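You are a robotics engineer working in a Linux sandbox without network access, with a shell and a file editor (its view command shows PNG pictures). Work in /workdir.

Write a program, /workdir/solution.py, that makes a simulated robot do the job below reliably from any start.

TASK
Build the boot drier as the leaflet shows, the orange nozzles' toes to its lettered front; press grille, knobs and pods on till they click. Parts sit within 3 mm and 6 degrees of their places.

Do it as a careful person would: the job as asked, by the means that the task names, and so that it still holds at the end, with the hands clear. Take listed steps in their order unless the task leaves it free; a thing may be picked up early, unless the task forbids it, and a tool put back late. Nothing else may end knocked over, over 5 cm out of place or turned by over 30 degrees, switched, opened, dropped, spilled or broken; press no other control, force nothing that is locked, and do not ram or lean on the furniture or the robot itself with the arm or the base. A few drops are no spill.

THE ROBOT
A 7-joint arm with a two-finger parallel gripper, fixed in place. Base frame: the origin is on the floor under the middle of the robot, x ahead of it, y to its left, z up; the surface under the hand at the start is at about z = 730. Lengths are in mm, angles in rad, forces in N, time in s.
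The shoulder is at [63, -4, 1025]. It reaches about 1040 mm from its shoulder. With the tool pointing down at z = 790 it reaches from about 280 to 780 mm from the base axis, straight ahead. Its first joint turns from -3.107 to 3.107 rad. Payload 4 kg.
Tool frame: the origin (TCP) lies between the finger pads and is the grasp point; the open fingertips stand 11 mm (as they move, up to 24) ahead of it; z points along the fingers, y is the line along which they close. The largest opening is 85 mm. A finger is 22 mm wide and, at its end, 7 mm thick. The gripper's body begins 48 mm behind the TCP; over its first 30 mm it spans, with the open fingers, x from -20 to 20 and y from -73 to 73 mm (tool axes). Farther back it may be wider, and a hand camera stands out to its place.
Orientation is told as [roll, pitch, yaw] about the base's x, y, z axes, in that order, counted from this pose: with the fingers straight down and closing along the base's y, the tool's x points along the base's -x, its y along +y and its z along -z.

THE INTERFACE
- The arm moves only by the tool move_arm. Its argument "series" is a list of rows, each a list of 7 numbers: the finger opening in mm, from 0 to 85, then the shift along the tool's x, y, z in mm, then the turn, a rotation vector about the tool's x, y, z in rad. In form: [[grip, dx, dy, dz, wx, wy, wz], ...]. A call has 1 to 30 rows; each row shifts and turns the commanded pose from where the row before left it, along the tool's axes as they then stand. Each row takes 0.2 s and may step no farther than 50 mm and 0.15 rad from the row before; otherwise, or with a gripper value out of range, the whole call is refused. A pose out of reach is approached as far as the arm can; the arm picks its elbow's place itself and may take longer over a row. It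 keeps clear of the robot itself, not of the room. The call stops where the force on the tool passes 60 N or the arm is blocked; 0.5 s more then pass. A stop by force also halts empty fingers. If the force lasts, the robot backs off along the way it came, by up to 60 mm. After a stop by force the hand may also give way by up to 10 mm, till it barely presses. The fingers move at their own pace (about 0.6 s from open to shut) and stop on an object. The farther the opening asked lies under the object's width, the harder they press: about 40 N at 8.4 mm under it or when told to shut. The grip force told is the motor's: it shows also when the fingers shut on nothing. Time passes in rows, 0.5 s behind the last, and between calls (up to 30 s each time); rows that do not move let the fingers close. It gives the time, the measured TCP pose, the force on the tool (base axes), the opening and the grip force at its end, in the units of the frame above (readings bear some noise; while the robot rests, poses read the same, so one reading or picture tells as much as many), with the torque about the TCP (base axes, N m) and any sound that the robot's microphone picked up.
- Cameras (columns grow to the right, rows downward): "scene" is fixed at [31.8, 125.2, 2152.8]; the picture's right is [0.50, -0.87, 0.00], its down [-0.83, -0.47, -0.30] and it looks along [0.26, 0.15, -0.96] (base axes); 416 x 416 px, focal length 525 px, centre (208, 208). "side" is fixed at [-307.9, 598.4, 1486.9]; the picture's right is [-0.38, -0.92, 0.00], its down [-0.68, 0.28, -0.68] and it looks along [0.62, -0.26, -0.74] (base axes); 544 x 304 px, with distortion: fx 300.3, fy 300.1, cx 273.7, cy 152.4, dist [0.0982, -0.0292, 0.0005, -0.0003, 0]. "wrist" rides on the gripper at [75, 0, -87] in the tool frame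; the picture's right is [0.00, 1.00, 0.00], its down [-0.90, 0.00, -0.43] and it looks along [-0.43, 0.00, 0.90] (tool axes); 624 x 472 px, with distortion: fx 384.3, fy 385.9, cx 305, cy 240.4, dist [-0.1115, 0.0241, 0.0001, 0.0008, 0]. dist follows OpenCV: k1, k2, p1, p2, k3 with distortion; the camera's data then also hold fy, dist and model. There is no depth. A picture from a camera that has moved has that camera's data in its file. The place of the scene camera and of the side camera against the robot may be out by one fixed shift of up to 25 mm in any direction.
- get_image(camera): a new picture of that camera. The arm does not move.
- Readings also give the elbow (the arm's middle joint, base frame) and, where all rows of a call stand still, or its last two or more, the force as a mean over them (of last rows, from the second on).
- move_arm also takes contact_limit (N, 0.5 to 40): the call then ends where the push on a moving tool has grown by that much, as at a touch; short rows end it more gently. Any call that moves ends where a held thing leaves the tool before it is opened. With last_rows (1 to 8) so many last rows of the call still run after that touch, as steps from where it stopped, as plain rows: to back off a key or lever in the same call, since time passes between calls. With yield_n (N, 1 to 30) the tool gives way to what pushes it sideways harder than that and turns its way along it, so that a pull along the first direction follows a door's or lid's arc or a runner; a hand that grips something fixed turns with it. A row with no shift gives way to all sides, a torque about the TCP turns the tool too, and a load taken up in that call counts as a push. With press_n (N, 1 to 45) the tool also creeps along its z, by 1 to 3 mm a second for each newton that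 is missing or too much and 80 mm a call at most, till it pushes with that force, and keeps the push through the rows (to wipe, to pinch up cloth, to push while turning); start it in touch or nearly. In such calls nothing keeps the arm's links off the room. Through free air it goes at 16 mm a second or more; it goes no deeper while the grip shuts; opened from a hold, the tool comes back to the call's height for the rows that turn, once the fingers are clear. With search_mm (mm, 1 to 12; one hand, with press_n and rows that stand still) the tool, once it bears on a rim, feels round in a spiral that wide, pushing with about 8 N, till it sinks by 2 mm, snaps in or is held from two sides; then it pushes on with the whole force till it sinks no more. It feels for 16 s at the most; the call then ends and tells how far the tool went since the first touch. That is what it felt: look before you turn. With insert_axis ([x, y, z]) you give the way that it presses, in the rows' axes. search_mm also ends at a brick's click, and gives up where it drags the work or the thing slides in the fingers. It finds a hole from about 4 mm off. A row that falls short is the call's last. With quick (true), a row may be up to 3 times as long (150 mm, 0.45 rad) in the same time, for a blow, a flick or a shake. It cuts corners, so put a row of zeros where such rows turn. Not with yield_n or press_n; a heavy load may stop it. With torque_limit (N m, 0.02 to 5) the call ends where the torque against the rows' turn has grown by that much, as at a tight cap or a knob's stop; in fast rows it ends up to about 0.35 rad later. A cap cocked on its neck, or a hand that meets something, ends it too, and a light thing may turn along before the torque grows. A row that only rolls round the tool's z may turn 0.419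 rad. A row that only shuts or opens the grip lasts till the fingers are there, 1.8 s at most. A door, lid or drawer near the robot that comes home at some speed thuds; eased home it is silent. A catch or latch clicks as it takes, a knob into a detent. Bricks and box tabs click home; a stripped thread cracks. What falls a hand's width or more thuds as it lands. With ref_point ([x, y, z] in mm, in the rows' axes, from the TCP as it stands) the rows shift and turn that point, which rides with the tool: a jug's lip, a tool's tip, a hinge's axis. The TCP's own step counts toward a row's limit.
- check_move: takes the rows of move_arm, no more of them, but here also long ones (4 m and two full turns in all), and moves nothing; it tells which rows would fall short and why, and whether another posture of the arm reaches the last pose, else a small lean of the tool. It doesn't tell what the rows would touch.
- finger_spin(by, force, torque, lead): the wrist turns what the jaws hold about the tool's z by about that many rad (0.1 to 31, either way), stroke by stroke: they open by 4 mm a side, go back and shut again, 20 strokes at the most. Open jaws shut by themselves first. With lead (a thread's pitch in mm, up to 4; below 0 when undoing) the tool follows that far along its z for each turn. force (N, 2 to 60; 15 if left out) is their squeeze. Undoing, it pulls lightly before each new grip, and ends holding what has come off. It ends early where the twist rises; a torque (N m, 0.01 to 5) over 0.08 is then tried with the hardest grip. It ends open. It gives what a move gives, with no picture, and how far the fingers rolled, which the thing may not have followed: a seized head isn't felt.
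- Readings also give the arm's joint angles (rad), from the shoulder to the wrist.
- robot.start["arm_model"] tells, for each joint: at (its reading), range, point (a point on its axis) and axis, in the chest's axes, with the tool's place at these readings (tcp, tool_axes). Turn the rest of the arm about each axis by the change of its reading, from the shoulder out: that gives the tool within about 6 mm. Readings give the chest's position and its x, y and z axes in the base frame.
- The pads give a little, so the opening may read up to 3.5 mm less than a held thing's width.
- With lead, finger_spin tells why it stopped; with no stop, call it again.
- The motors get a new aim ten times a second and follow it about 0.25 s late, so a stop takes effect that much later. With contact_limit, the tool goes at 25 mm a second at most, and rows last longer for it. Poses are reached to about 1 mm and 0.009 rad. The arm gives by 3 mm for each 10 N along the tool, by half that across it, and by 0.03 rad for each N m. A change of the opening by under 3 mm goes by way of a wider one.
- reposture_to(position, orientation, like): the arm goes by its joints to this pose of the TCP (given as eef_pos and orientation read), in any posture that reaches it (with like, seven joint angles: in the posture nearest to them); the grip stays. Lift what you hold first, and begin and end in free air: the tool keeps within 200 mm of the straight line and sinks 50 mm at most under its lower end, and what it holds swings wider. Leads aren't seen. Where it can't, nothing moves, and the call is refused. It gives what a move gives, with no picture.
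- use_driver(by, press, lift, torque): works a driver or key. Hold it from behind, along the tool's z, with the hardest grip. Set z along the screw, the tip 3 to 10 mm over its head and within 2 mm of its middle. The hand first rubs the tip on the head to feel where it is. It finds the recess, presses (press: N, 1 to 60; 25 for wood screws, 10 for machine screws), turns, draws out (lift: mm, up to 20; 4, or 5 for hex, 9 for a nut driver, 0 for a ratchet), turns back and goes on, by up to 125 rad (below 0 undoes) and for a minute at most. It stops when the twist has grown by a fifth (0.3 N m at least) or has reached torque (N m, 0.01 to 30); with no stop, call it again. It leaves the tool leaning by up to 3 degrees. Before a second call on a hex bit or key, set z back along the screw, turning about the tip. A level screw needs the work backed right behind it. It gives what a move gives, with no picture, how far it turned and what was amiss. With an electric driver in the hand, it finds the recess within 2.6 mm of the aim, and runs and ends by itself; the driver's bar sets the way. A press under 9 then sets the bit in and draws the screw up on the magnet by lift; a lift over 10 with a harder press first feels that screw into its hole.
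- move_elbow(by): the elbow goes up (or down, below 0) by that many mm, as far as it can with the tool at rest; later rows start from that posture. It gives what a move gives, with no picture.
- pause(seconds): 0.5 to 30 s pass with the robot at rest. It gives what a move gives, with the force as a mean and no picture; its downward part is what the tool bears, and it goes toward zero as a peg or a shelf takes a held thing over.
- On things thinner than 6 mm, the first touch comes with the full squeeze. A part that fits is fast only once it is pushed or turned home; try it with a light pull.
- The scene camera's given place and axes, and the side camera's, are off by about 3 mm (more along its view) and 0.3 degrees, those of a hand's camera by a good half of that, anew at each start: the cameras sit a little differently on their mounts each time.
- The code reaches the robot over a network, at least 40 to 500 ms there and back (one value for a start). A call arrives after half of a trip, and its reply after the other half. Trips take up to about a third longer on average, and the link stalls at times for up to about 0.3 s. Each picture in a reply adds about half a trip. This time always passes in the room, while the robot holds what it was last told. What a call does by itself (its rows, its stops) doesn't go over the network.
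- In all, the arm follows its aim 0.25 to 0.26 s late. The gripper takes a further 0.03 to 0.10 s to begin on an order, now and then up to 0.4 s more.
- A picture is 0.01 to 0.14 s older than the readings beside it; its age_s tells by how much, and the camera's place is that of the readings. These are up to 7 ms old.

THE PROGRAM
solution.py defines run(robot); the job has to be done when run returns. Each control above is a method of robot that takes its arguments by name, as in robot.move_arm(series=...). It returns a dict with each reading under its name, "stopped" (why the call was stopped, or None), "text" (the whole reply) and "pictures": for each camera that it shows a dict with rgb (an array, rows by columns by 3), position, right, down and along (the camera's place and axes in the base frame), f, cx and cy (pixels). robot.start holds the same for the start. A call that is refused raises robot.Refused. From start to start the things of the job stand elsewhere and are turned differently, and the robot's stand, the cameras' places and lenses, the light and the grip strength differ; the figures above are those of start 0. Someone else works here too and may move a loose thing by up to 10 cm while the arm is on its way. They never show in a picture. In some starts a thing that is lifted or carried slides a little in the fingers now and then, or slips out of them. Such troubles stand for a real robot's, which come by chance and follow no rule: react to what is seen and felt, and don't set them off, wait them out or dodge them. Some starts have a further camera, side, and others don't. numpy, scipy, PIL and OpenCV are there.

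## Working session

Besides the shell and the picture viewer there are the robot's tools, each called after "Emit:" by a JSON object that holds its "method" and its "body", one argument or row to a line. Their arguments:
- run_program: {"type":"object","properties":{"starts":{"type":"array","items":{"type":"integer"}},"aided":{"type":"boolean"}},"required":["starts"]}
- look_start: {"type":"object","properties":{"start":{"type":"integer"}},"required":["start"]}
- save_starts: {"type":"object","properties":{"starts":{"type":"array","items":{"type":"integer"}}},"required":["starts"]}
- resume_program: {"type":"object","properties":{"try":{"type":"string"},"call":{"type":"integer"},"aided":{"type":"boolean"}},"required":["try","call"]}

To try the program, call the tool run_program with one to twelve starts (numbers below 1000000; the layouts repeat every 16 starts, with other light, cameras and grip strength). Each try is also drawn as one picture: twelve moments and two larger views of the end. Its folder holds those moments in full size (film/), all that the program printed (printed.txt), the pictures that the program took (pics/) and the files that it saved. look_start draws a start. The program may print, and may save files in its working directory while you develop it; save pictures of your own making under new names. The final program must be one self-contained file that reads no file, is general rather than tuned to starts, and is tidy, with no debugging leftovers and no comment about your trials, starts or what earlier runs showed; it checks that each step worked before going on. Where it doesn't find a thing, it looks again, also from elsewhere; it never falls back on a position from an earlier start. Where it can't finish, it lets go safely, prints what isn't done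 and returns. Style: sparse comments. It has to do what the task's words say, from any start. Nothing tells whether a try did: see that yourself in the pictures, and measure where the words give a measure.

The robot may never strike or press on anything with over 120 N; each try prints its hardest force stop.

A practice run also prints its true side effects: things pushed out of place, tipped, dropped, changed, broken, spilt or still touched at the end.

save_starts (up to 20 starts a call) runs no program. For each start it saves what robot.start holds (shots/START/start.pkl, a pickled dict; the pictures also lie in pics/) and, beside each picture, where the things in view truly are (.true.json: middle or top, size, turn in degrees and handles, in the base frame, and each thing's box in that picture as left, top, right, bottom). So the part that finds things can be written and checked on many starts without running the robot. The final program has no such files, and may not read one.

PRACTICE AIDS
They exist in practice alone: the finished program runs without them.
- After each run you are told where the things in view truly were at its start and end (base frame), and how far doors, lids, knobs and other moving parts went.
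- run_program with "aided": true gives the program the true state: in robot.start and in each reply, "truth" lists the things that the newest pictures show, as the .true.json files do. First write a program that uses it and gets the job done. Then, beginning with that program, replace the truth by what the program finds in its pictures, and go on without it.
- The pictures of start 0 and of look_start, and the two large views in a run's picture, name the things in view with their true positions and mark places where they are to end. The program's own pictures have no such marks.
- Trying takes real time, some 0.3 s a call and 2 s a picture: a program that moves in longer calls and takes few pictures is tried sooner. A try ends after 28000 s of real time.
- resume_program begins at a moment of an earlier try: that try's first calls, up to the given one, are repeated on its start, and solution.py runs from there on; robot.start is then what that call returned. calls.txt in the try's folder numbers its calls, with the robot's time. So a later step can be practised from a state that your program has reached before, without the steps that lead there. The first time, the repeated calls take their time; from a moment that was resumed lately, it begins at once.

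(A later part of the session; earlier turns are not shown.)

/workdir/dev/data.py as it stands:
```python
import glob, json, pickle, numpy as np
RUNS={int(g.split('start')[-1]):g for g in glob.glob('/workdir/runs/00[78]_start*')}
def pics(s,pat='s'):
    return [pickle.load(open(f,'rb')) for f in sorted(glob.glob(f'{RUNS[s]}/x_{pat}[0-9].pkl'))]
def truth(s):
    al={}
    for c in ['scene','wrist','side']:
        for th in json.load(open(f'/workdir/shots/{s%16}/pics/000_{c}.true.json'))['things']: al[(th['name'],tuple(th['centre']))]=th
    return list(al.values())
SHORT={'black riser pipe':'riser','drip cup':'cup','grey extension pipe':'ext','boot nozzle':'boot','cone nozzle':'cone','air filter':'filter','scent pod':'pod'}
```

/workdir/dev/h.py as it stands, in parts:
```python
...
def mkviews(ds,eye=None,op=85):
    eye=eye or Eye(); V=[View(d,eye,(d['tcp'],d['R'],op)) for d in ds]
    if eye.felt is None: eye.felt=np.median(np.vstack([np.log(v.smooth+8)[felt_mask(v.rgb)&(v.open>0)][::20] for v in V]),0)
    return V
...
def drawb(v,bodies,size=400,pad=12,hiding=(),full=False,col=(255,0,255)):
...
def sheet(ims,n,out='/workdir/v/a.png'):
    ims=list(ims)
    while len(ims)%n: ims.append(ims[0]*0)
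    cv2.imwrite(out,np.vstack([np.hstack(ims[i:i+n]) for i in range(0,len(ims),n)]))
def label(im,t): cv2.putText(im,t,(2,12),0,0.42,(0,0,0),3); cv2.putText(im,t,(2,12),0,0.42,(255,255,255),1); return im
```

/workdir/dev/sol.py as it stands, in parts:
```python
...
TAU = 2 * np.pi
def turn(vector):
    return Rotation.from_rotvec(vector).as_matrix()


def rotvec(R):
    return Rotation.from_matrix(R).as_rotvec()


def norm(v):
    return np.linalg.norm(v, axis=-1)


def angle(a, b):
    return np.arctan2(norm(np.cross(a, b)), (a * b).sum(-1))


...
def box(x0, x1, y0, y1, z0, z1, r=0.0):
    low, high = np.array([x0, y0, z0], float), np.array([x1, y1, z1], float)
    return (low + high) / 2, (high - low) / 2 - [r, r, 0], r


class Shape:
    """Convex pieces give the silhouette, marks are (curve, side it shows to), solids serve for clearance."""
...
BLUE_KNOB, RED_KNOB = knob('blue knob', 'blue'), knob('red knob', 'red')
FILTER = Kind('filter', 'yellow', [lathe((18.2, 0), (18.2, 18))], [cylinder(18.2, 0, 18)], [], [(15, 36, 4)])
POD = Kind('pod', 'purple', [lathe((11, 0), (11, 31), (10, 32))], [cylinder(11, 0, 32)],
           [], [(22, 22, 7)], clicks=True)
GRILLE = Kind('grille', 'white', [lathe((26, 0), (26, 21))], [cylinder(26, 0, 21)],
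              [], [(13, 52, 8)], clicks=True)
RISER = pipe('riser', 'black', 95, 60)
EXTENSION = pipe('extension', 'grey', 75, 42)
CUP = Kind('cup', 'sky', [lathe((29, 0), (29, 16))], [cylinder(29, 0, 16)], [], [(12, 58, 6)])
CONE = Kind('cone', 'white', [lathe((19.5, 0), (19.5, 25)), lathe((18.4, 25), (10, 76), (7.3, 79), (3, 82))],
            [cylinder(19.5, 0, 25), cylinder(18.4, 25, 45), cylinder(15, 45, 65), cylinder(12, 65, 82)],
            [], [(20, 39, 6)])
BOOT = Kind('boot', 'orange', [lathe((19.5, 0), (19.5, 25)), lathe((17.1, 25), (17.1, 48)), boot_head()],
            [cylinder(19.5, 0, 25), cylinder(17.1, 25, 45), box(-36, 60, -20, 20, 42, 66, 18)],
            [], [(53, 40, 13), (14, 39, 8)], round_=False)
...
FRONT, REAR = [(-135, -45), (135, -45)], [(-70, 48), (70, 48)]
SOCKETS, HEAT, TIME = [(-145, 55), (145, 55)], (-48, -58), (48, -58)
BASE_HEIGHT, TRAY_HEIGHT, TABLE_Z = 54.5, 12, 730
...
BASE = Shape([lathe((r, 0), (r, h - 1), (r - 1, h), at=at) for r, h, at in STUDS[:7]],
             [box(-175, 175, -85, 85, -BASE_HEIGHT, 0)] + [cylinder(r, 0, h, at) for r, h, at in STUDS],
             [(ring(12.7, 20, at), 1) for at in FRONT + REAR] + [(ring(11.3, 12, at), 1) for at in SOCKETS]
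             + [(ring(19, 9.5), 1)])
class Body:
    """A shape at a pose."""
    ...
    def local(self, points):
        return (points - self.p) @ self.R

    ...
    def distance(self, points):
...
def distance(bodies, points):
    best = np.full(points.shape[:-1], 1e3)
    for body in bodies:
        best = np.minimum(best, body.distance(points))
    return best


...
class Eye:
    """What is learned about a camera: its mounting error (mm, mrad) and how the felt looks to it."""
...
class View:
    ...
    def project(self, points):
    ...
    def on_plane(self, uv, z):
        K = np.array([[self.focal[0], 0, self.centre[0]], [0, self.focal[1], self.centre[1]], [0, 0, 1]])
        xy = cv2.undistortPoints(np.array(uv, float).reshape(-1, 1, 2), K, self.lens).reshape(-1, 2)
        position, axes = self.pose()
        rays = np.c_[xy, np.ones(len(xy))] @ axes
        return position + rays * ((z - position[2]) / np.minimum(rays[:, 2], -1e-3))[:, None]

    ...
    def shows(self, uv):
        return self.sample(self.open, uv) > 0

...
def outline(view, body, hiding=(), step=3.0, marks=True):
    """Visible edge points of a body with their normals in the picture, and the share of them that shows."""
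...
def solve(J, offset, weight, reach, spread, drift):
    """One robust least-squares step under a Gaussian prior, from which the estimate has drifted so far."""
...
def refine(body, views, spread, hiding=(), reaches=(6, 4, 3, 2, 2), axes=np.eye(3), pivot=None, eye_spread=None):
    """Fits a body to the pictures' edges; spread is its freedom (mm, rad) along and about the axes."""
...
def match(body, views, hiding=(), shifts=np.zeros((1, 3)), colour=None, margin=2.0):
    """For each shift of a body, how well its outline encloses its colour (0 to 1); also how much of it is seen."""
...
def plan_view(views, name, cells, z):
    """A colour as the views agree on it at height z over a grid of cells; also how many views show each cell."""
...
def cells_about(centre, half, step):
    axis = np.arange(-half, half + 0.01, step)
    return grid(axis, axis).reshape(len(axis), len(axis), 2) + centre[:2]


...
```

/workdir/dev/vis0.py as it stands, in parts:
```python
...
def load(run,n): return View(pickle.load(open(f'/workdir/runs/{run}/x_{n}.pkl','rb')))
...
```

View /workdir/v/a.png

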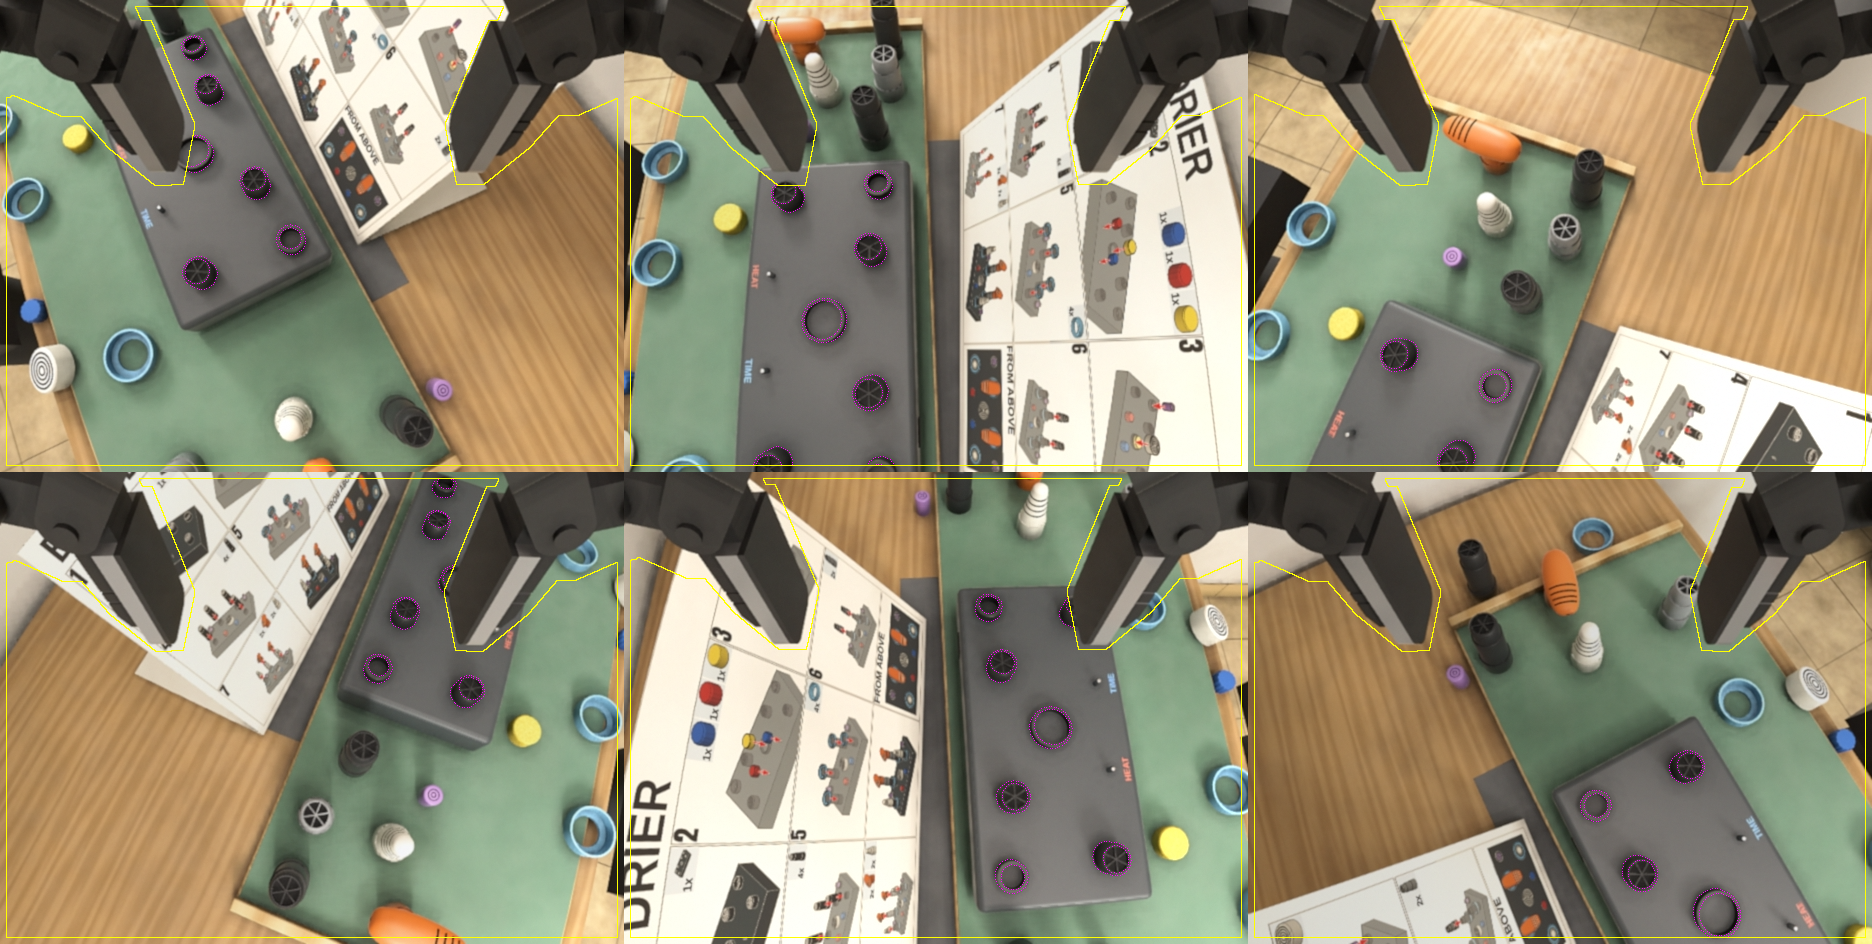

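```bash
cd /workdir/dev; cat > t8.py <<'E'
from h import *
from scipy.optimize import least_squares
B=pickle.load(open('bases.pkl','rb'))
s=21
V=mkviews(pics(s)); V[0].eye.error=B[s][4]+[0,0,1.7,0,0,0]
r=lambda u,v,c,rw:(623-(u-624*c),471-(v-472*rw))
print(V[1].on_plane([r(358,243,0,0),r(487,187,0,0)],730), V[6].on_plane([r(264,734,0,1),r(135,673,0,1)],730),V[3].on_plane([r(1620,327,2,0)],730))
# top corners from the scene pictures
for s in (21,):
    d=pickle.load(open(RUNS[s]+'/x_scene.pkl','rb')); cv2.imwrite('../v/a.png',cv2.resize(d['rgb'][...,::-1],None,fx=2.5,fy=2.5,interpolation=cv2.INTER_CUBIC))
    print({k:v for k,v in d.items() if k!='rgb'})
E
python t8.py
```

```text
[[ 633.1  -221.33  730.  ]
 [ 825.84 -233.71  730.  ]] [[655.7  193.35 730.  ]
 [848.27 183.18 730.  ]] [[657.15 194.55 730.  ]]
{'position': array([ 450.5,   77.4, 2224.6]), 'right': array([-0.96,  0.27,  0.  ]), 'down': array([ 0.27,  0.95, -0.14]), 'along': array([-0.04, -0.14, -0.99]), 'f': 470.8, 'cx': 208.0, 'cy': 208.0, 'age_s': 0.095}
```

View /workdir/v/a.png

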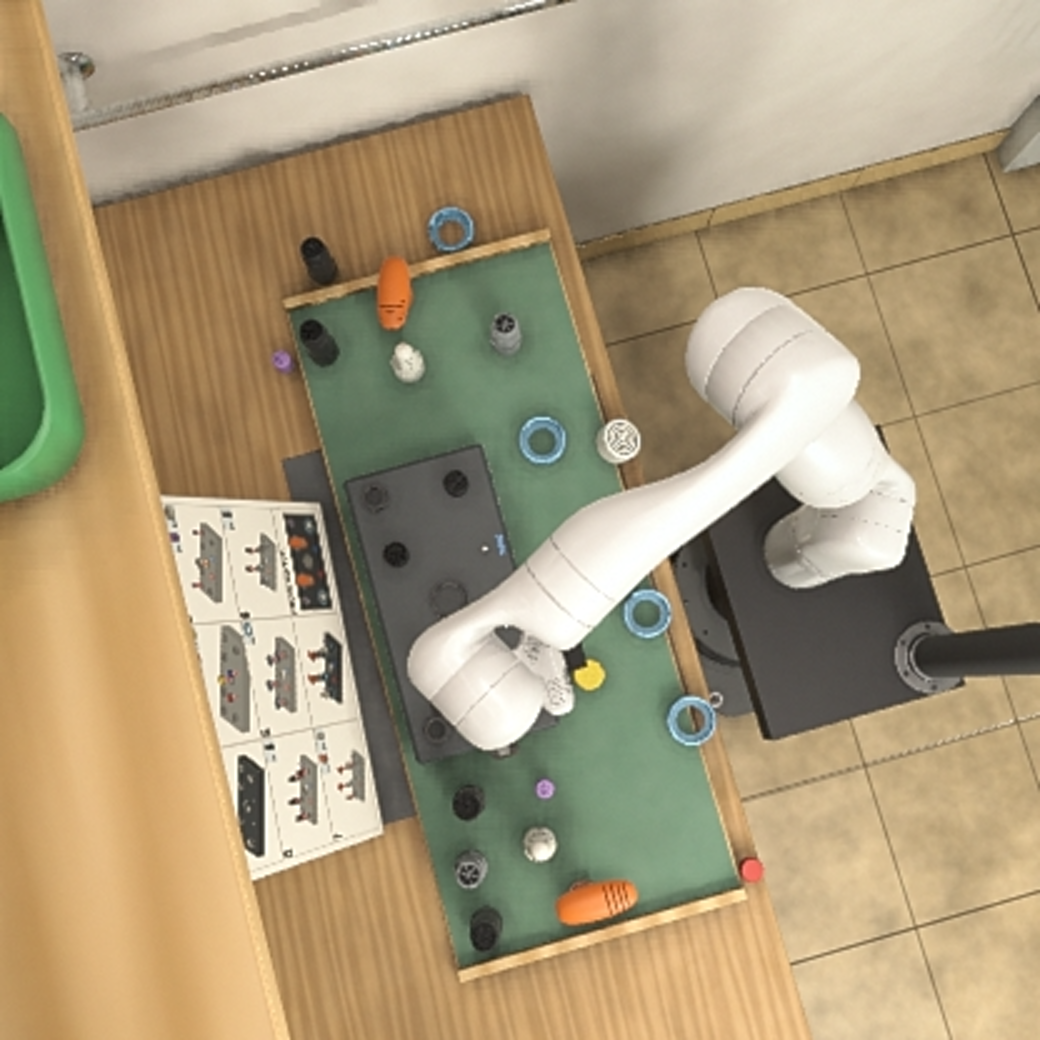

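```bash
cd /workdir/dev; cat > t8.py <<'E'
from h import *
ims=[]
for L in (5,15,3,10):
  for k,s in enumerate((L,L+16)):
    d=pickle.load(open(f'../shots/{s}/start.pkl','rb'))['pictures']['scene'] if s<16 else pickle.load(open(RUNS[s]+'/x_scene.pkl','rb'))
    v=View(d,Eye()); im=np.array(d['rgb'])[...,::-1].copy()
    ims.append(label(im,f'{s} '+str(np.round(d['position']))))
sheet(ims,4)
E
python t8.py
```

```text
(no output)
```

View /workdir/v/a.png

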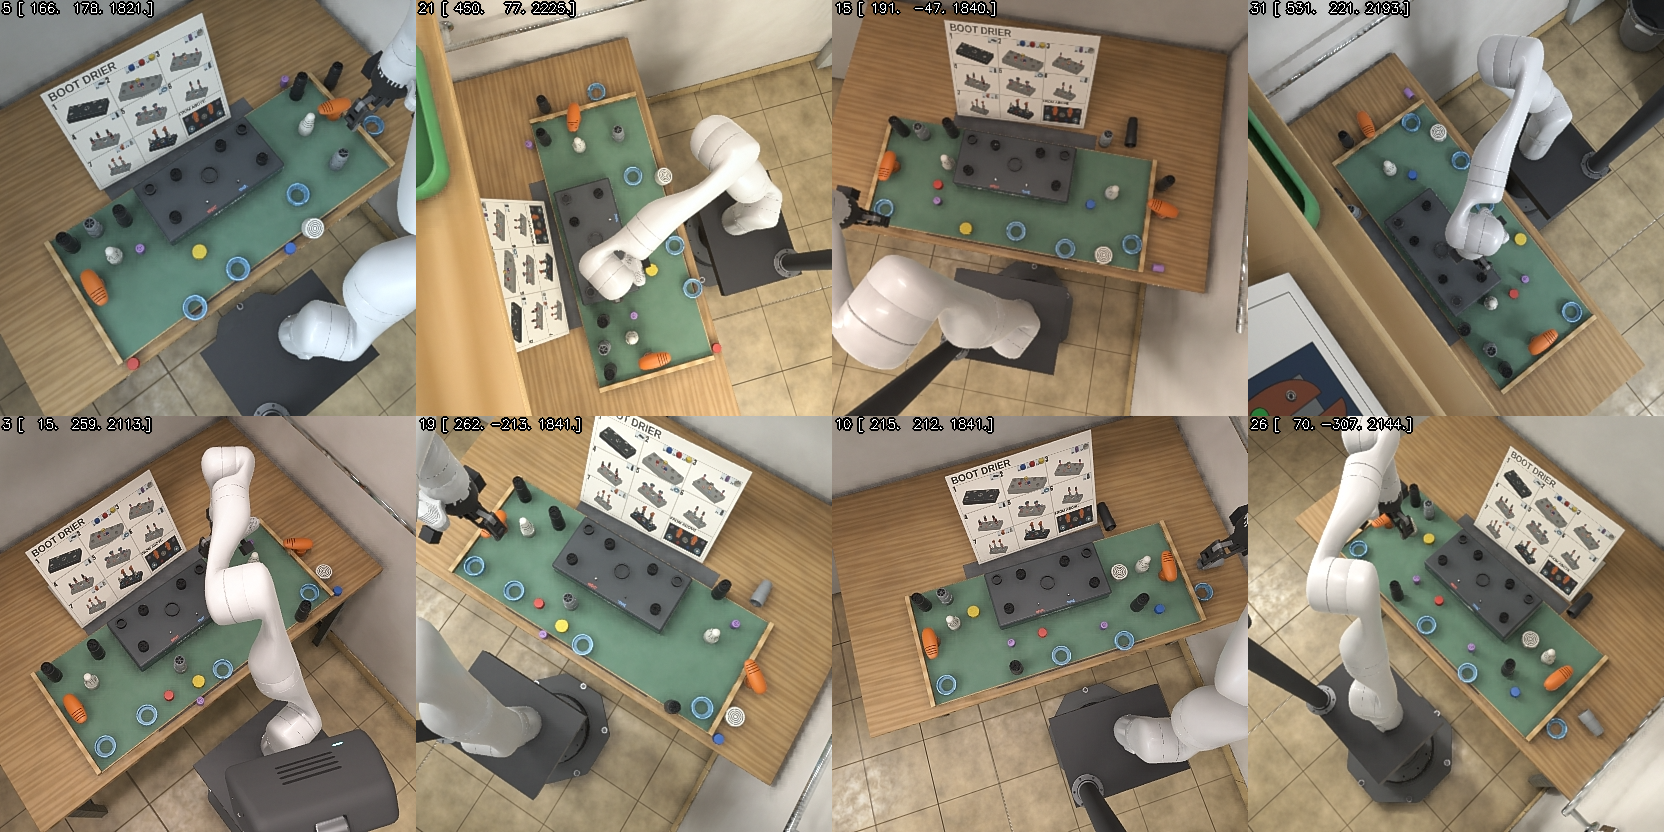

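```bash
cd /workdir/src; cat > p3_find.py <<'E'

# ---------------------------------------------------------------- finding things

def upright(yaw):
    return turn(Z * yaw)


def find_tray(views):
    cells = cells_about(np.array([300.0, 0]), 900, 3)
    felt, count = plan_view(views, 'felt', cells, TABLE_Z + TRAY_HEIGHT)
    mask = ndimage.binary_opening((felt > 0.5) & (count > 1))
    if mask.sum() < 3000:
        return None
    labels = ndimage.label(ndimage.binary_dilation(mask, iterations=8))[0]
    spots = cells[mask & (labels == np.bincount(labels[mask]).argmax())]
    centre, size, degrees = cv2.minAreaRect(spots.astype(np.float32))
    R = upright(np.radians(degrees + 90 * (size[1] > size[0])))
    R = R if R[:2, 1] @ centre > 0 else R @ upright(np.pi)
    a, b = max(size) / 2, min(size) / 2 + 2
    solids = [box(-a, a, -b, b, -30, 0), box(a - 1, a + 15, -b, b, -30, 15), box(-a - 15, -a + 1, -b, b, -30, 15)]
    return Body(Shape([], solids), [*centre, TABLE_Z + TRAY_HEIGHT], R)


def vote(image, cells, z, shape, spots, weights, yaws):
    """The body whose weighted spots gather most from a plan view, with that mean as its score."""
    best, step = None, cells[1, 0, 0] - cells[0, 0, 0]
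    for yaw in yaws:
        offsets = np.round(np.array(spots) @ upright(yaw)[:2, :2].T / step).astype(int)
        votes = sum(w * np.roll(image, -o, (0, 1)) for o, w in zip(offsets, weights)) / len(spots)
        if best is None or votes.max() > best.score:
            best = Body(shape, [*cells.reshape(-1, 2)[votes.argmax()], z], upright(yaw))
            best.score = votes.max()
    return best


def find_base(views, tray):
    """Looks for the pattern of the base's black studs."""
    cells, top = cells_about(tray.p, 420, 3), tray.p[2] + BASE_HEIGHT
    black = plan_view(views, 'black', cells, top + 9)[0]
    studs = np.minimum(cv2.GaussianBlur(black, (0, 0), 2.7) - cv2.GaussianBlur(black, (0, 0), 8), 0.25)
    base = vote(studs, cells, top, BASE, FRONT + REAR + SOCKETS, np.ones(6), np.arange(0, TAU, 0.035))
    return refine(base, views, [9, 9, 9, 0.003, 0.003, 0.1]) if base.score > 0.1 else None


def find_leaflet(views, tray):
    """Looks for the white lower edge of the leaflet, which leans away behind the tray."""
    cells, table = cells_about(tray.world([0, 280, 0]), 330, 3), tray.p[2] - TRAY_HEIGHT
    white = cv2.GaussianBlur(plan_view(views, 'white', cells, table + 2)[0], (0, 0), 0.7)
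    along = np.linspace(-203, 203, 12)
    spots = [(x, 4) for x in along] + [(x, -4) for x in along] + [(x, 4) for x in (-222, -215, 215, 222)]
    shape = Shape([], [box(-214, 214, 0, 300, -90, 2)])
    leaflet = vote(white, cells, table, shape, spots, [1] * 12 + [-1] * 16,
                   rotvec(tray.R)[2] + np.arange(-0.6, 0.6, 0.015))
    leaflet.R = leaflet.R @ turn(X * np.radians(61))
    return leaflet if leaflet.score > 0.15 else None


def find_table(views, tray):
    """The table, closed in by a wall wherever its wood ends beside or behind the tray."""
    steps, (a, b, _) = np.arange(20, 700, 4.0), tray.shape.solids[0][1]

    def end(start, way, across):
        cells = tray.world(np.add(start, np.multiply.outer(steps, way))[:, None] + np.multiply.outer(*across))
        wood, count = plan_view(views, 'wood', cells[..., :2], tray.p[2] - TRAY_HEIGHT)
        ended = ((wood > 0.5) | (count == 0)).mean(1) < 0.15
        return steps[ended.argmax()] if ended.any() else steps[-1]

    left, right = (a + end(side * a * X, side * X, (np.linspace(-b, b, 30), Y)) for side in (-1, 1))
    rear = b + end(b * Y, Y, (np.linspace(-a, a, 60), X))
    solids = [box(-left, right, -b - 60, rear, -90, 0), box(-left, right, rear, rear + 900, -90, 2000),
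              box(-left - 900, -left, -900, 900, -90, 2000), box(right, right + 900, -900, 900, -90, 2000)]
    return Body(Shape([], solids), tray.p - Z * TRAY_HEIGHT, tray.R)


class World:
    def __init__(self, views, tray, base):
        self.tray, self.base = tray, base
        self.table, self.leaflet = find_table(views, tray), find_leaflet(views, tray)
        self.loose, self.placed = [], {}

    def furniture(self):
        return [body for body in (self.table, self.tray, self.base, self.leaflet) if body]

    def bodies(self, without=None):
        return [b for b in self.furniture() + self.loose + list(self.placed.values()) if b is not without]

    def screens(self, body):
        """The bodies that may hide this one."""
        near = [b for b in self.loose + list(self.placed.values()) if b is not body and norm(b.p - body.p) < 190]
        return near + [b for b in (self.base, self.leaflet) if b and b.distance(body.p) < 120]

    def floor(self, xy):
        """Height of the surface that a thing at these places rests on."""
        points = np.concatenate([xy[..., :2], np.zeros(xy.shape[:-1] + (1,))], -1)
        z = np.full(xy.shape[:-1], self.table.p[2])
        for body in (self.tray, self.base):
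            points[..., 2] = body.p[2]
            inside = (np.abs(body.local(points)[..., :2]) < body.shape.solids[0][1][:2]).all(-1)
            z = np.where(inside, body.p[2], z)
        return z

    def on_table(self, xy):
        points = np.concatenate([xy, np.full(xy.shape[:-1] + (1,), self.table.p[2])], -1)
        middle, half, _ = self.table.shape.solids[0]
        inside = (np.abs(self.table.local(points) - middle)[..., :2] < half[:2]).all(-1)
        return inside & (self.leaflet.distance(points + 20 * Z) > 0 if self.leaflet else True)

    def stands(self, part):
        return part.lean < 0.09 and abs(part.p[2] - self.floor(part.p)) < 5


def resting_turns(kind, fallen):
    yaws = [upright(yaw) for yaw in np.arange(20) * TAU / 20]
    if not fallen:
        return [np.eye(3)] if kind.round else yaws
    if kind.round:
        return [turn(X * np.pi)] + [R @ turn(X * 1.6) for R in yaws]
    return [R @ turn(X * side * 1.57) for R in yaws for side in (-1, 1)]


def fit_part(part, views, world, screens):
    """Refines a pose freely, sets it on its floor if it stands there, and scores it."""
    views = [v for v in views if v.shows(v.project(part.middle)) or outline(v, part)[2] > 0.3]
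    if not views:
        return part
    spin = 1e-4 if part.shape.round else 0.2
    fitted = refine(part, views, [8, 8, 5, 0.2, 0.2, spin], screens, (5, 4, 3, 2, 2), part.R, part.middle)
    if world.stands(fitted):
        heading = np.arctan2(fitted.R[1, 0], fitted.R[0, 0])
        level = Body(part.shape, [*fitted.middle[:2], world.floor(fitted.p)], upright(heading))
        fitted = refine(level, views, [8, 8, 0.3, 1e-4, 1e-4, spin], screens, (3, 2, 2))
    score, seen = match(fitted, views, screens)
    fitted.score = score[0] * min(1, seen / 1.5) ** 0.5
    return fitted


def try_place(kind, spot, views, world, fallen):
    """The likeliest parts of a kind about a place, standing or fallen."""
    span = min(12 + kind.height / 3 * (fallen or not kind.round), 36)
    offsets = cells_about(np.zeros(2), span, span / 6).reshape(-1, 2)
    shifts = np.c_[offsets, world.floor(spot + offsets)]
    views = [v for v in views if v.shows(v.project(np.r_[spot, world.floor(spot) + 15]))]
    views = sorted(views, key=lambda v: norm(v.given[:2] - spot))[:5]
    tried = []
    for R in resting_turns(kind, fallen):
        corners = np.vstack(kind.pieces) @ R.T
        middle = (corners.min(0) + corners.max(0)) / 2
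        part = Body(kind, [*(spot - middle[:2]), -corners[:, 2].min()], R)
        part.p[2] += np.median(shifts[:, 2])
        lifts = shifts - Z * np.median(shifts[:, 2])
        score = match(part, views, [world.base], lifts, margin=2.5)[0]
        part.p, part.score = part.p + lifts[score.argmax()], score.max()
        tried.append(part)
    tried = sorted(tried, key=lambda part: -part.score)[:3]
    return [fit_part(part, views, world, [world.base]) for part in tried
            if part.score > max(0.2, 0.75 * tried[0].score)]


def colour_spots(kind, views, world, centre, half):
    """Places where the views agree on a kind's colour, the best first."""
    cells = cells_about(centre, half, 4)
    floor = world.floor(cells)
    colour, count = plan_view(views, kind.colour, cells, floor + min(kind.height / 2, 18))
    colour = colour * world.on_table(cells) * (count >= min(2, len(views)))
    blob = cv2.GaussianBlur(colour, (0, 0), kind.radius / 6) - cv2.GaussianBlur(colour, (0, 0), kind.radius / 2)
    peaks = (blob == ndimage.maximum_filter(blob, 9)) & (blob > 0.09)
    return cells[peaks][np.argsort(-blob[peaks])]


def overlap(a, b):
    return min(a.distance(b.middle), b.distance(a.middle)) < 3


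def find_parts(wanted, views, world, centre, half):
    """Adds to the world's loose parts what the views show of the wanted {kind: number}."""
    spots = {kind: colour_spots(kind, views, world, centre, half) for kind in wanted if wanted[kind] > 0}
    known, found, tried = world.loose + list(world.placed.values()), [], []
    for fallen in (False, True):
        sure = [part for part in found if part.score > SURE]
        for kind in spots:
            if sum(part.shape is kind for part in sure) < wanted[kind]:
                free = [s for s in spots[kind] if distance(known + sure, np.r_[s, world.floor(s) + 10]) > 4]
                for spot in free[:wanted[kind] + 9]:
                    tried += try_place(kind, spot, views, world, fallen)
        found = []
        for part in sorted(tried, key=lambda part: -part.score):
            room = sum(other.shape is part.shape for other in found) < wanted[part.shape]
            if room and part.score > LIKELY and not any(overlap(part, other) for other in known + found):
                found.append(part)
    world.loose += found
    return found


SURE, LIKELY = 0.7, 0.42
COUNTS = {BLUE_KNOB: 1, RED_KNOB: 1, FILTER: 1, POD: 2, GRILLE: 1, RISER: 4, CUP: 4, EXTENSION: 2, CONE: 2, BOOT: 2}

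E
cd ../dev; cat > t9.py <<'E'
from h import *
import sol
B=pickle.load(open('bases.pkl','rb'))
NM=dict(riser='riser',cup='cup',ext='extension',boot='boot',cone='cone',filter='filter',pod='pod')
def world(s):
    V=mkviews(pics(s)); tr=find_tray(V); b=find_base(V,tr); b.p[2]=796.5
    VV=V+(mkviews(pics(s,'b'),V[0].eye) if s>=20 else [])
    b=refine(b,VV,[9,9,.1,.003,.003,.1],reaches=(4,3,2,2,1.5),eye_spread=[2,2,3,3,3,3])
    return V,World(V,tr,b)
if __name__=='__main__':
  for s in map(int,sys.argv[1:]):
    V,w=world(s); t0=time.time(); F=find_parts(COUNTS,V,w,w.tray.p,620)
    tb=w.table.shape.solids[0]
    print(s,len(F),'%.1fs'%(time.time()-t0),'leaf',w.tray.local(w.leaflet.p)[:2].round(),'%.2f'%w.leaflet.score,'tbl',(tb[0]-tb[1])[:2].round(),(tb[0]+tb[1])[:2].round(),'min %.2f'%min(p.score for p in F), 'missing',[k.name for k in COUNTS if sum(p.shape is k for p in F)<COUNTS[k]])
    er=[]
    for t in truth(s):
        c=[p for p in F if p.shape.name==NM[SHORT[t['name']]]]
        if not c: continue
        cen=lambda p:(lambda P:(P.max(0)+P.min(0))/2)(np.vstack(p.shape.pieces))
        e=min((p.world(cen(p))-t['centre'] for p in c),key=norm); er.append(e)
        if norm(e)>2.5: print('   off',t['name'],t['centre'],e,t['tilt'])
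    for p in F:
        if p.score<0.7 or not w.stands(p): print('   ',p.shape.name,p.p.round(),'lean %.0f sc %.2f'%(np.degrees(p.lean),p.score))
    pickle.dump([(p.shape.name,p.p,p.R,p.score) for p in F],open(f'found{s}.pkl','wb'))
E
python t9.py 16 17 18 19 20 21 22 23 > o1.txt & python t9.py 24 25 26 27 28 29 30 31 > o2.txt; wait; cat o1.txt o2.txt
cat > t8.py <<'E'
from t9 import *
V,w=world(26)
def plane(v,uv):
    P=v.on_plane([(623-a,471-b) for a,b in uv],730); n=np.cross(P[0]-v.given,P[1]-v.given); n/=norm(n); return n,n@v.given
n1,d1=plane(V[0],[(512,468),(620,380)]); n2,d2=plane(V[9],[(4,112),(190,14)])
print(np.linalg.solve([n1,n2,X],[d1,d2,400]),np.cross(n1,n2), w.table.world([w.table.shape.solids[0][0]+w.table.shape.solids[0][1]]))
E
python t8.py
```

```text
16 20 11.4s leaf [-51. 238.] 0.36 tbl [-1119.  -236.] [647. 872.] min 0.58 missing []
   off drip cup [117.0, 449.0, 750.0] [ 1.01 -2.15 -4.5 ] 0
   off boot nozzle [103.0, 642.0, 775.0] [ 546.99 -546.02    0.47] 0
   off drip cup [403.0, 110.0, 750.0] [-0.29 -0.04  3.21] 0
    red knob [  0. 476. 732.] lean 9 sc 1.00
    cup [406. 111. 746.] lean 24 sc 1.00
    cup [ 17. 549. 742.] lean 6 sc 0.98
    cup [118. 446. 738.] lean 8 sc 0.96
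    grille [623. -62. 728.] lean 7 sc 0.85
    boot [643.  82. 741.] lean 6 sc 0.77
    extension [371. 291. 742.] lean 0 sc 0.68
    riser [257. 576. 742.] lean 0 sc 0.68
    riser [763. 298. 730.] lean 0 sc 0.62
    riser [202. 408. 742.] lean 0 sc 0.58
17 20 7.7s leaf [-23. 252.] 0.39 tbl [-1119.  -236.] [647. 872.] min 0.58 missing []
   off boot nozzle [32.0, 713.0, 775.0] [ 550.22 -565.49    0.48] 0
   off drip cup [402.0, 134.0, 750.0] [-0.74 -0.96  2.61] 0
   off air filter [10.0, 471.0, 747.0] [ 0.07 -0.86 -4.75] 32
    cup [404. 135. 745.] lean 24 sc 1.00
    cup [ 97. 452. 743.] lean 9 sc 1.00
    filter [  9. 469. 733.] lean 9 sc 1.00
    riser [129. 806. 742.] lean 0 sc 0.66
    riser [334. 307. 742.] lean 0 sc 0.62
    riser [752. 315. 730.] lean 0 sc 0.58
18 20 11.4s leaf [ 91. 218.] 0.34 tbl [-1119.  -239.] [647. 875.] min 0.60 missing []
   off drip cup [176.0, 342.0, 750.0] [ 0.9  -1.49  3.  ] 0
    cup [179. 343. 746.] lean 24 sc 1.00
    cup [ 52. 512. 741.] lean 7 sc 1.00
    grille [424. 187. 742.] lean 11 sc 0.89
    extension [454.  99. 742.] lean 0 sc 0.70
    riser [532.  86. 742.] lean 0 sc 0.68
    riser [505.   5. 742.] lean 0 sc 0.63
    riser [291. 573. 742.] lean 0 sc 0.62
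    riser [236. 700. 742.] lean 0 sc 0.60
19 20 10.6s leaf [-33. 226.] 0.36 tbl [-1119.  -238.] [647. 874.] min 0.48 missing []
   off drip cup [350.0, 235.0, 750.0] [ 0.46 -0.75  3.84] 0
   off drip cup [350.0, 375.0, 750.0] [-1.05 -1.3  -5.42] 0
   off boot nozzle [477.0, 382.0, 775.0] [  17.62 -842.34  -11.54] 0
   off drip cup [323.0, -17.0, 750.0] [-0.56 -0.44  2.95] 0
   off black riser pipe [308.0, -313.0, 789.0] [ -1.87   0.86 -14.36] 0
    extension [ 686. -371.  753.] lean 96 sc 1.00
    cup [354. 235. 747.] lean 24 sc 0.98
    cup [325. -18. 746.] lean 22 sc 0.95
    cup [349. 374. 737.] lean 2 sc 0.94
    boot [ 507. -453.  728.] lean 8 sc 0.90
    grille [ 376. -476.  728.] lean 9 sc 0.79
    blue knob [ 313. -467.  742.] lean 91 sc 0.78
    riser [591. 241. 742.] lean 0 sc 0.68
    riser [612. 378. 742.] lean 0 sc 0.62
    riser [ 302. -312.  822.] lean 175 sc 0.48
20 20 11.0s leaf [-19. 218.] 0.34 tbl [-1120.  -237.] [648. 873.] min 0.59 missing []
   off drip cup [230.0, 450.0, 750.0] [ 0.87 -1.46 -2.23] 0
   off drip cup [53.0, 583.0, 750.0] [ 5.39 -0.99  0.01] 0
   off boot nozzle [138.0, 678.0, 775.0] [ 548.2  -547.82    0.54] 0
    filter [336. 377. 740.] lean 8 sc 1.00
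    cup [444. 262. 743.] lean 5 sc 1.00
    cup [231. 447. 740.] lean 8 sc 1.00
    boot [681. 109. 748.] lean 15 sc 0.72
    extension [285. 720. 742.] lean 0 sc 0.70
    riser [532. 147. 742.] lean 0 sc 0.67
    riser [559. 223. 742.] lean 0 sc 0.63
    riser [335. 671. 742.] lean 0 sc 0.62
    riser [236. 771. 742.] lean 0 sc 0.59
21 20 8.0s leaf [-39. 214.] 0.34 tbl [-1120.  -239.] [652. 875.] min 0.59 missing []
   off boot nozzle [427.0, 332.0, 775.0] [  43.41 -778.55    0.66] 0
   off drip cup [335.0, -224.0, 750.0] [ 0.36 -1.01 -3.4 ] 0
    grille [ 245. -196.  741.] lean 20 sc 0.96
    cup [ 336. -224.  739.] lean 8 sc 0.95
    pod [447. 189. 742.] lean 12 sc 0.91
    boot [ 479. -434.  744.] lean 9 sc 0.84
    blue knob [ 243. -119.  738.] lean 83 sc 0.79
    riser [561. 330. 742.] lean 0 sc 0.68
    riser [ 549. -521.  730.] lean 0 sc 0.59
22 20 9.9s leaf [ 30. 246.] 0.38 tbl [-1120.  -237.] [648. 873.] min 0.65 missing []
   off drip cup [53.0, 513.0, 750.0] [-1.34 -1.64 -1.38] 0
   off drip cup [337.0, 212.0, 750.0] [-1.3  -1.34  2.98] 0
   off grey extension pipe [846.0, 107.0, 767.0] [-163.19  474.12  -17.35] 0
    cup [339. 212. 746.] lean 24 sc 0.99
    cup [ 51. 512. 741.] lean 7 sc 0.95
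    riser [503.  98. 742.] lean 0 sc 0.68
    extension [660. 611. 752.] lean 93 sc 0.67
    riser [235. 700. 742.] lean 0 sc 0.65
23 20 10.5s leaf [-49. 235.] 0.38 tbl [-1117.  -237.] [645. 873.] min 0.52 missing []
   off drip cup [357.0, 285.0, 750.0] [ 0.16 -0.26 -4.74] 0
    extension [824. 292. 752.] lean 96 sc 1.00
    cup [358. 286. 737.] lean 12 sc 0.97
    grille [506.  83. 741.] lean 11 sc 0.94
    riser [203. 444. 742.] lean 0 sc 0.63
    riser [471. 158. 742.] lean 0 sc 0.62
    riser [825. 155. 730.] lean 0 sc 0.52
24 20 12.8s leaf [ 28. 223.] 0.35 tbl [-1121.  -238.] [1121.  874.] min 0.63 missing []
   off drip cup [103.0, 400.0, 750.0] [ -3.4   -4.74 -12.46] 0
   off drip cup [18.0, 548.0, 750.0] [ 2.37 -1.92 -0.  ] 0
   off boot nozzle [103.0, 642.0, 775.0] [ 545.77 -546.93    0.45] 0
   off drip cup [334.0, 195.0, 750.0] [-4.22 -3.5   1.23] 0
   off black riser pipe [785.0, 115.0, 777.0] [-196.28  131.96   12.53] 0
   off scent pod [311.0, 352.0, 758.0] [-4.23 -2.67 -1.03] 0
    extension [807. 233. 751.] lean 94 sc 1.00
    cup [100. 396. 730.] lean 4 sc 0.94
    cup [333. 194. 744.] lean 29 sc 0.92
    pod [303. 347. 742.] lean 16 sc 0.90
    grille [727.  40. 754.] lean 102 sc 0.88
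    boot [647.  81. 739.] lean 8 sc 0.81
    riser [147. 805. 752.] lean 98 sc 0.65
    riser [198. 735. 742.] lean 0 sc 0.63
25 20 7.2s leaf [ 11. 252.] 0.37 tbl [-1119.  -236.] [647. 872.] min 0.63 missing []
   off drip cup [248.0, 322.0, 750.0] [ 2.43 -2.73 -4.83] 0
   off air filter [140.0, 549.0, 751.0] [ 0.52 -0.75 -2.6 ] 0
    blue knob [703. 211. 742.] lean 5 sc 1.00
    filter [140. 549. 739.] lean 6 sc 1.00
    cup [227. 628. 743.] lean 7 sc 1.00
    cup [-18. 583. 741.] lean 7 sc 1.00
    cup [251. 321. 737.] lean 10 sc 1.00
    pod [509. 265. 742.] lean 8 sc 0.81
    riser [170. 482. 742.] lean 0 sc 0.63
26 20 7.8s leaf [ 21. 229.] 0.34 tbl [-1120.  -238.] [648. 874.] min 0.61 missing []
   off drip cup [330.0, 121.0, 750.0] [-0.04 -0.84  2.77] 0
   off boot nozzle [477.0, 482.0, 775.0] [  13.32 -762.12    0.52] 0
   off drip cup [315.0, -77.0, 750.0] [-2.51  0.26  2.64] 0
   off grey extension pipe [472.0, -436.0, 749.0] [ 4.61 15.41 19.09] 94
    cup [333. 121. 745.] lean 22 sc 0.99
    cup [350. 476. 741.] lean 7 sc 0.99
    cup [316. -78. 745.] lean 27 sc 0.84
    boot [ 506. -284.  743.] lean 6 sc 0.83
    riser [ 685. -170.  750.] lean 93 sc 0.77
    extension [ 474. -417.  731.] lean 7 sc 0.72
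    riser [ 409. -156.  742.] lean 0 sc 0.67
    riser [334. 260. 742.] lean 0 sc 0.61
27 20 7.6s leaf [ 63. 241.] 0.35 tbl [-1120.  -236.] [672. 872.] min 0.54 missing []
   off drip cup [350.0, 27.0, 750.0] [ 0.18 -3.03 -2.41] 0
   off boot nozzle [477.0, 502.0, 775.0] [  -0.55 -774.87    0.47] 0
    filter [351. 248. 741.] lean 9 sc 1.00
    cup [ 380. -213.  744.] lean 24 sc 0.99
    cup [351.  25. 740.] lean 8 sc 0.98
    grille [ 337. -378.  730.] lean 13 sc 0.91
    pod [557. 339. 743.] lean 9 sc 0.82
    pod [ 361. -121.  740.] lean 6 sc 0.78
    riser [611. 499. 742.] lean 0 sc 0.66
    riser [474. 359. 742.] lean 0 sc 0.64
    riser [ 468. -365.  730.] lean 0 sc 0.61
    riser [ 604. -364.  730.] lean 0 sc 0.54
28 20 8.2s leaf [  9. 241.] 0.36 tbl [-1120.  -237.] [648. 873.] min 0.66 missing []
   off drip cup [353.0, 39.0, 750.0] [-2.18 -0.86  4.3 ] 0
   off drip cup [378.0, 253.0, 750.0] [-2.14 -1.55  0.04] 0
   off boot nozzle [477.0, 482.0, 775.0] [ -13.92 -868.97  -11.5 ] 0
   off drip cup [305.0, -189.0, 750.0] [-2.35 -2.83 -3.89] 0
    cup [354.  38. 747.] lean 23 sc 1.00
    cup [ 303. -191.  738.] lean 8 sc 0.98
    grille [ 363. -374.  729.] lean 8 sc 0.84
    riser [610. 479. 742.] lean 0 sc 0.66
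29 20 9.0s leaf [ 74. 210.] 0.37 tbl [-1120.  -236.] [648. 872.] min 0.56 missing []
   off boot nozzle [103.0, 642.0, 775.0] [ 627.99 -488.87    0.49] 0
    red knob [155. 342. 741.] lean 2 sc 1.00
    cup [179. 426. 744.] lean 11 sc 0.97
    cup [ 16. 550. 741.] lean 9 sc 0.96
    riser [200. 737. 742.] lean 0 sc 0.63
    riser [466.  66. 742.] lean 0 sc 0.63
    blue knob [344. 129. 744.] lean 97 sc 0.60
    riser [820. 236. 730.] lean 0 sc 0.56
30 20 8.2s leaf [ 27. 223.] 0.37 tbl [-1119.  -238.] [651. 874.] min 0.59 missing []
   off drip cup [340.0, 50.0, 750.0] [-1.38 -2.84 -2.65] 0
   off drip cup [325.0, 127.0, 750.0] [-1.06 -2.32 -1.86] 0
   off boot nozzle [477.0, 382.0, 775.0] [  94.91 -852.12  -11.54] 0
   off drip cup [382.0, -166.0, 750.0] [-2.34 -0.43  1.78] 0
   off drip cup [309.0, -476.0, 738.0] [-1.94 -1.53 -2.  ] 0
    cup [325. 125. 740.] lean 8 sc 1.00
    cup [ 383. -168.  744.] lean 24 sc 1.00
    cup [339.  48. 739.] lean 8 sc 1.00
    filter [423. 169. 741.] lean 7 sc 1.00
    boot [ 589. -468.  730.] lean 7 sc 0.88
    cup [ 306. -478.  728.] lean 7 sc 0.87
    riser [421. -32. 742.] lean 0 sc 0.63
    riser [ 393. -483.  730.] lean 0 sc 0.59
31 20 7.5s leaf [-18. 238.] 0.33 tbl [-1119.  -237.] [651. 873.] min 0.63 missing []
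   off drip cup [304.0, 57.0, 750.0] [-1.22 -1.6  -2.37] 0
   off boot nozzle [427.0, 482.0, 775.0] [  21.28 -850.58  -11.06] 0
   off drip cup [278.0, -101.0, 750.0] [-2.48  0.73  3.72] 0
    filter [283. 209. 741.] lean 5 sc 1.00
    cup [ 278. -101.  746.] lean 22 sc 0.99
    cup [304.  56. 740.] lean 8 sc 0.99
    riser [ 643. -252.  749.] lean 93 sc 0.87
    boot [ 450. -352.  732.] lean 8 sc 0.83
    pod [ 272. -386.  730.] lean 7 sc 0.82
    riser [560. 479. 742.] lean 0 sc 0.65
    riser [ 528. -370.  730.] lean 0 sc 0.63
[ 400.   -452.76 1048.35] [ 0.39 -0.05 -0.02] [[1355. -554.  730.]]
```

```bash
cd /workdir/dev; cat ../runs/008_start24/printed.txt | head; head -5 ../runs/008_start24/calls.txt; ls ../runs/008_start24/pics | head -5; cat > t8.py <<'E'
from t9 import *
rows=[]
def add(s,v,uv):
    tr=Body(None,B[s][0],B[s][1]); P=tr.local(v.on_plane([uv],730))[0]; C=tr.local(v.given)
    d=(P-C)[[0,2]]; n=np.array([-d[1],d[0]])/norm(d); rows.append((n,n@C[[0,2]])); print(s,C.round(),'X at z=900,1000,1100,1200',[round(C[0]+d[0]/d[1]*(z-742-C[2])) for z in (900,1000,1100,1200)])
sc=lambda s:View(pickle.load(open(RUNS[s]+'/x_scene.pkl','rb')),Eye())
add(21,sc(21),(120,28)); add(19,sc(19),(395,385)); add(26,sc(26),(380,390))
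V,w=world(26)
add(26,V[0],(623-570,471-420)); add(26,V[9],(623-100,471-62))
ims=[]
for s in (21,19,26): ims.append(cv2.resize(sc(s).rgb[...,::-1].astype(np.uint8),(472,472)))
V,w=world(21); ims.append(V[9].rgb[::-1,::-1,::-1].astype(np.uint8)); cv2.imwrite('../v/a.png',np.hstack(ims))
E
python t8.py
```

```text
1 6.8 s move_arm
2 8.7 s move_arm
3 9.1 s get_image
4 10.9 s move_arm
5 11.3 s get_image
000_scene.json
000_scene.png
000_side.json
000_side.png
000_wrist.json
21 [-130.   22. 1483.] X at z=900,1000,1100,1200 [651, 592, 533, 474]
19 [ 207. -220. 1099.] X at z=900,1000,1100,1200 [675, 626, 576, 526]
26 [ 402. -412. 1402.] X at z=900,1000,1100,1200 [728, 702, 676, 649]
26 [480. -12. 454.] X at z=900,1000,1100,1200 [640, 586, 532, 479]
26 [384.  66. 455.] X at z=900,1000,1100,1200 [730, 614, 497, 380]
```

View /workdir/v/a.png

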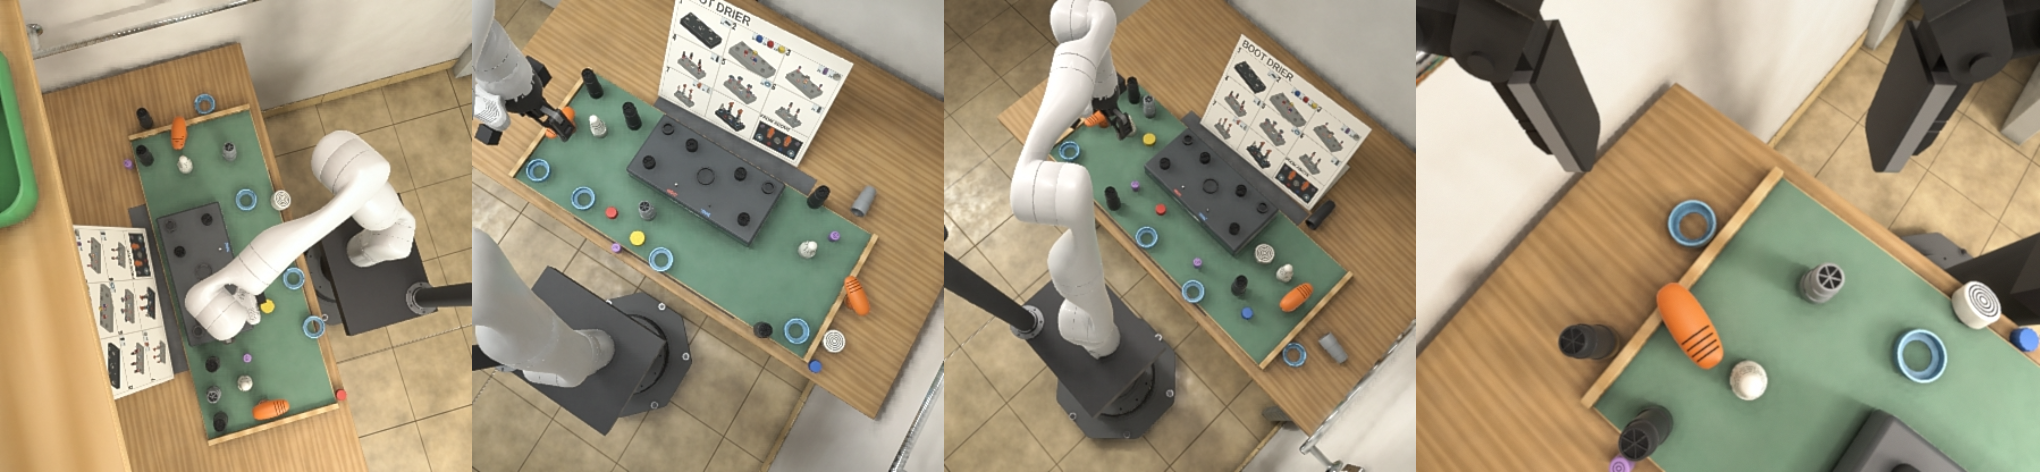

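```bash
cd /workdir/dev
cat > t10.py <<'E'
from t9 import *
K={k.name:k for k in COUNTS}
def loadw(s):
    V,w=world(s); VB=mkviews(pics(s,'b'),V[0].eye) if s>=20 else []
    F=[]
    for n,p,R,sc in pickle.load(open(f'found{s}.pkl','rb')): b=Body(K[n],p,R); b.score=sc; F.append(b)
    return V+VB,w,F
if __name__=='__main__':
  ims=[]
  for s,names in ((25,['cup','blue knob','grille','filter']),(30,['cup','pod','boot','cone'])):
    V,w,F=loadw(s)
    for n in names:
        b=min((f for f in F if f.shape.name==n),key=lambda f:norm(f.p-w.base.p))
        if n!='boot': b=refine(Body(b.shape,[*b.middle[:2],w.floor(b.p)]),V,[5,5,.1,1e-4,1e-4,1e-4],[w.base])
        vs=[v for v in V if outline(v,b,[w.base])[2]>0.9]
        vs.sort(key=lambda v:-angle(v.given-b.p,Z))
        for v in (vs[0],vs[len(vs)//2],vs[-1]): ims.append(drawb(v,[b],300,6))
  sheet(ims,6)
E
python t10.py
```

```text
(no output)
```

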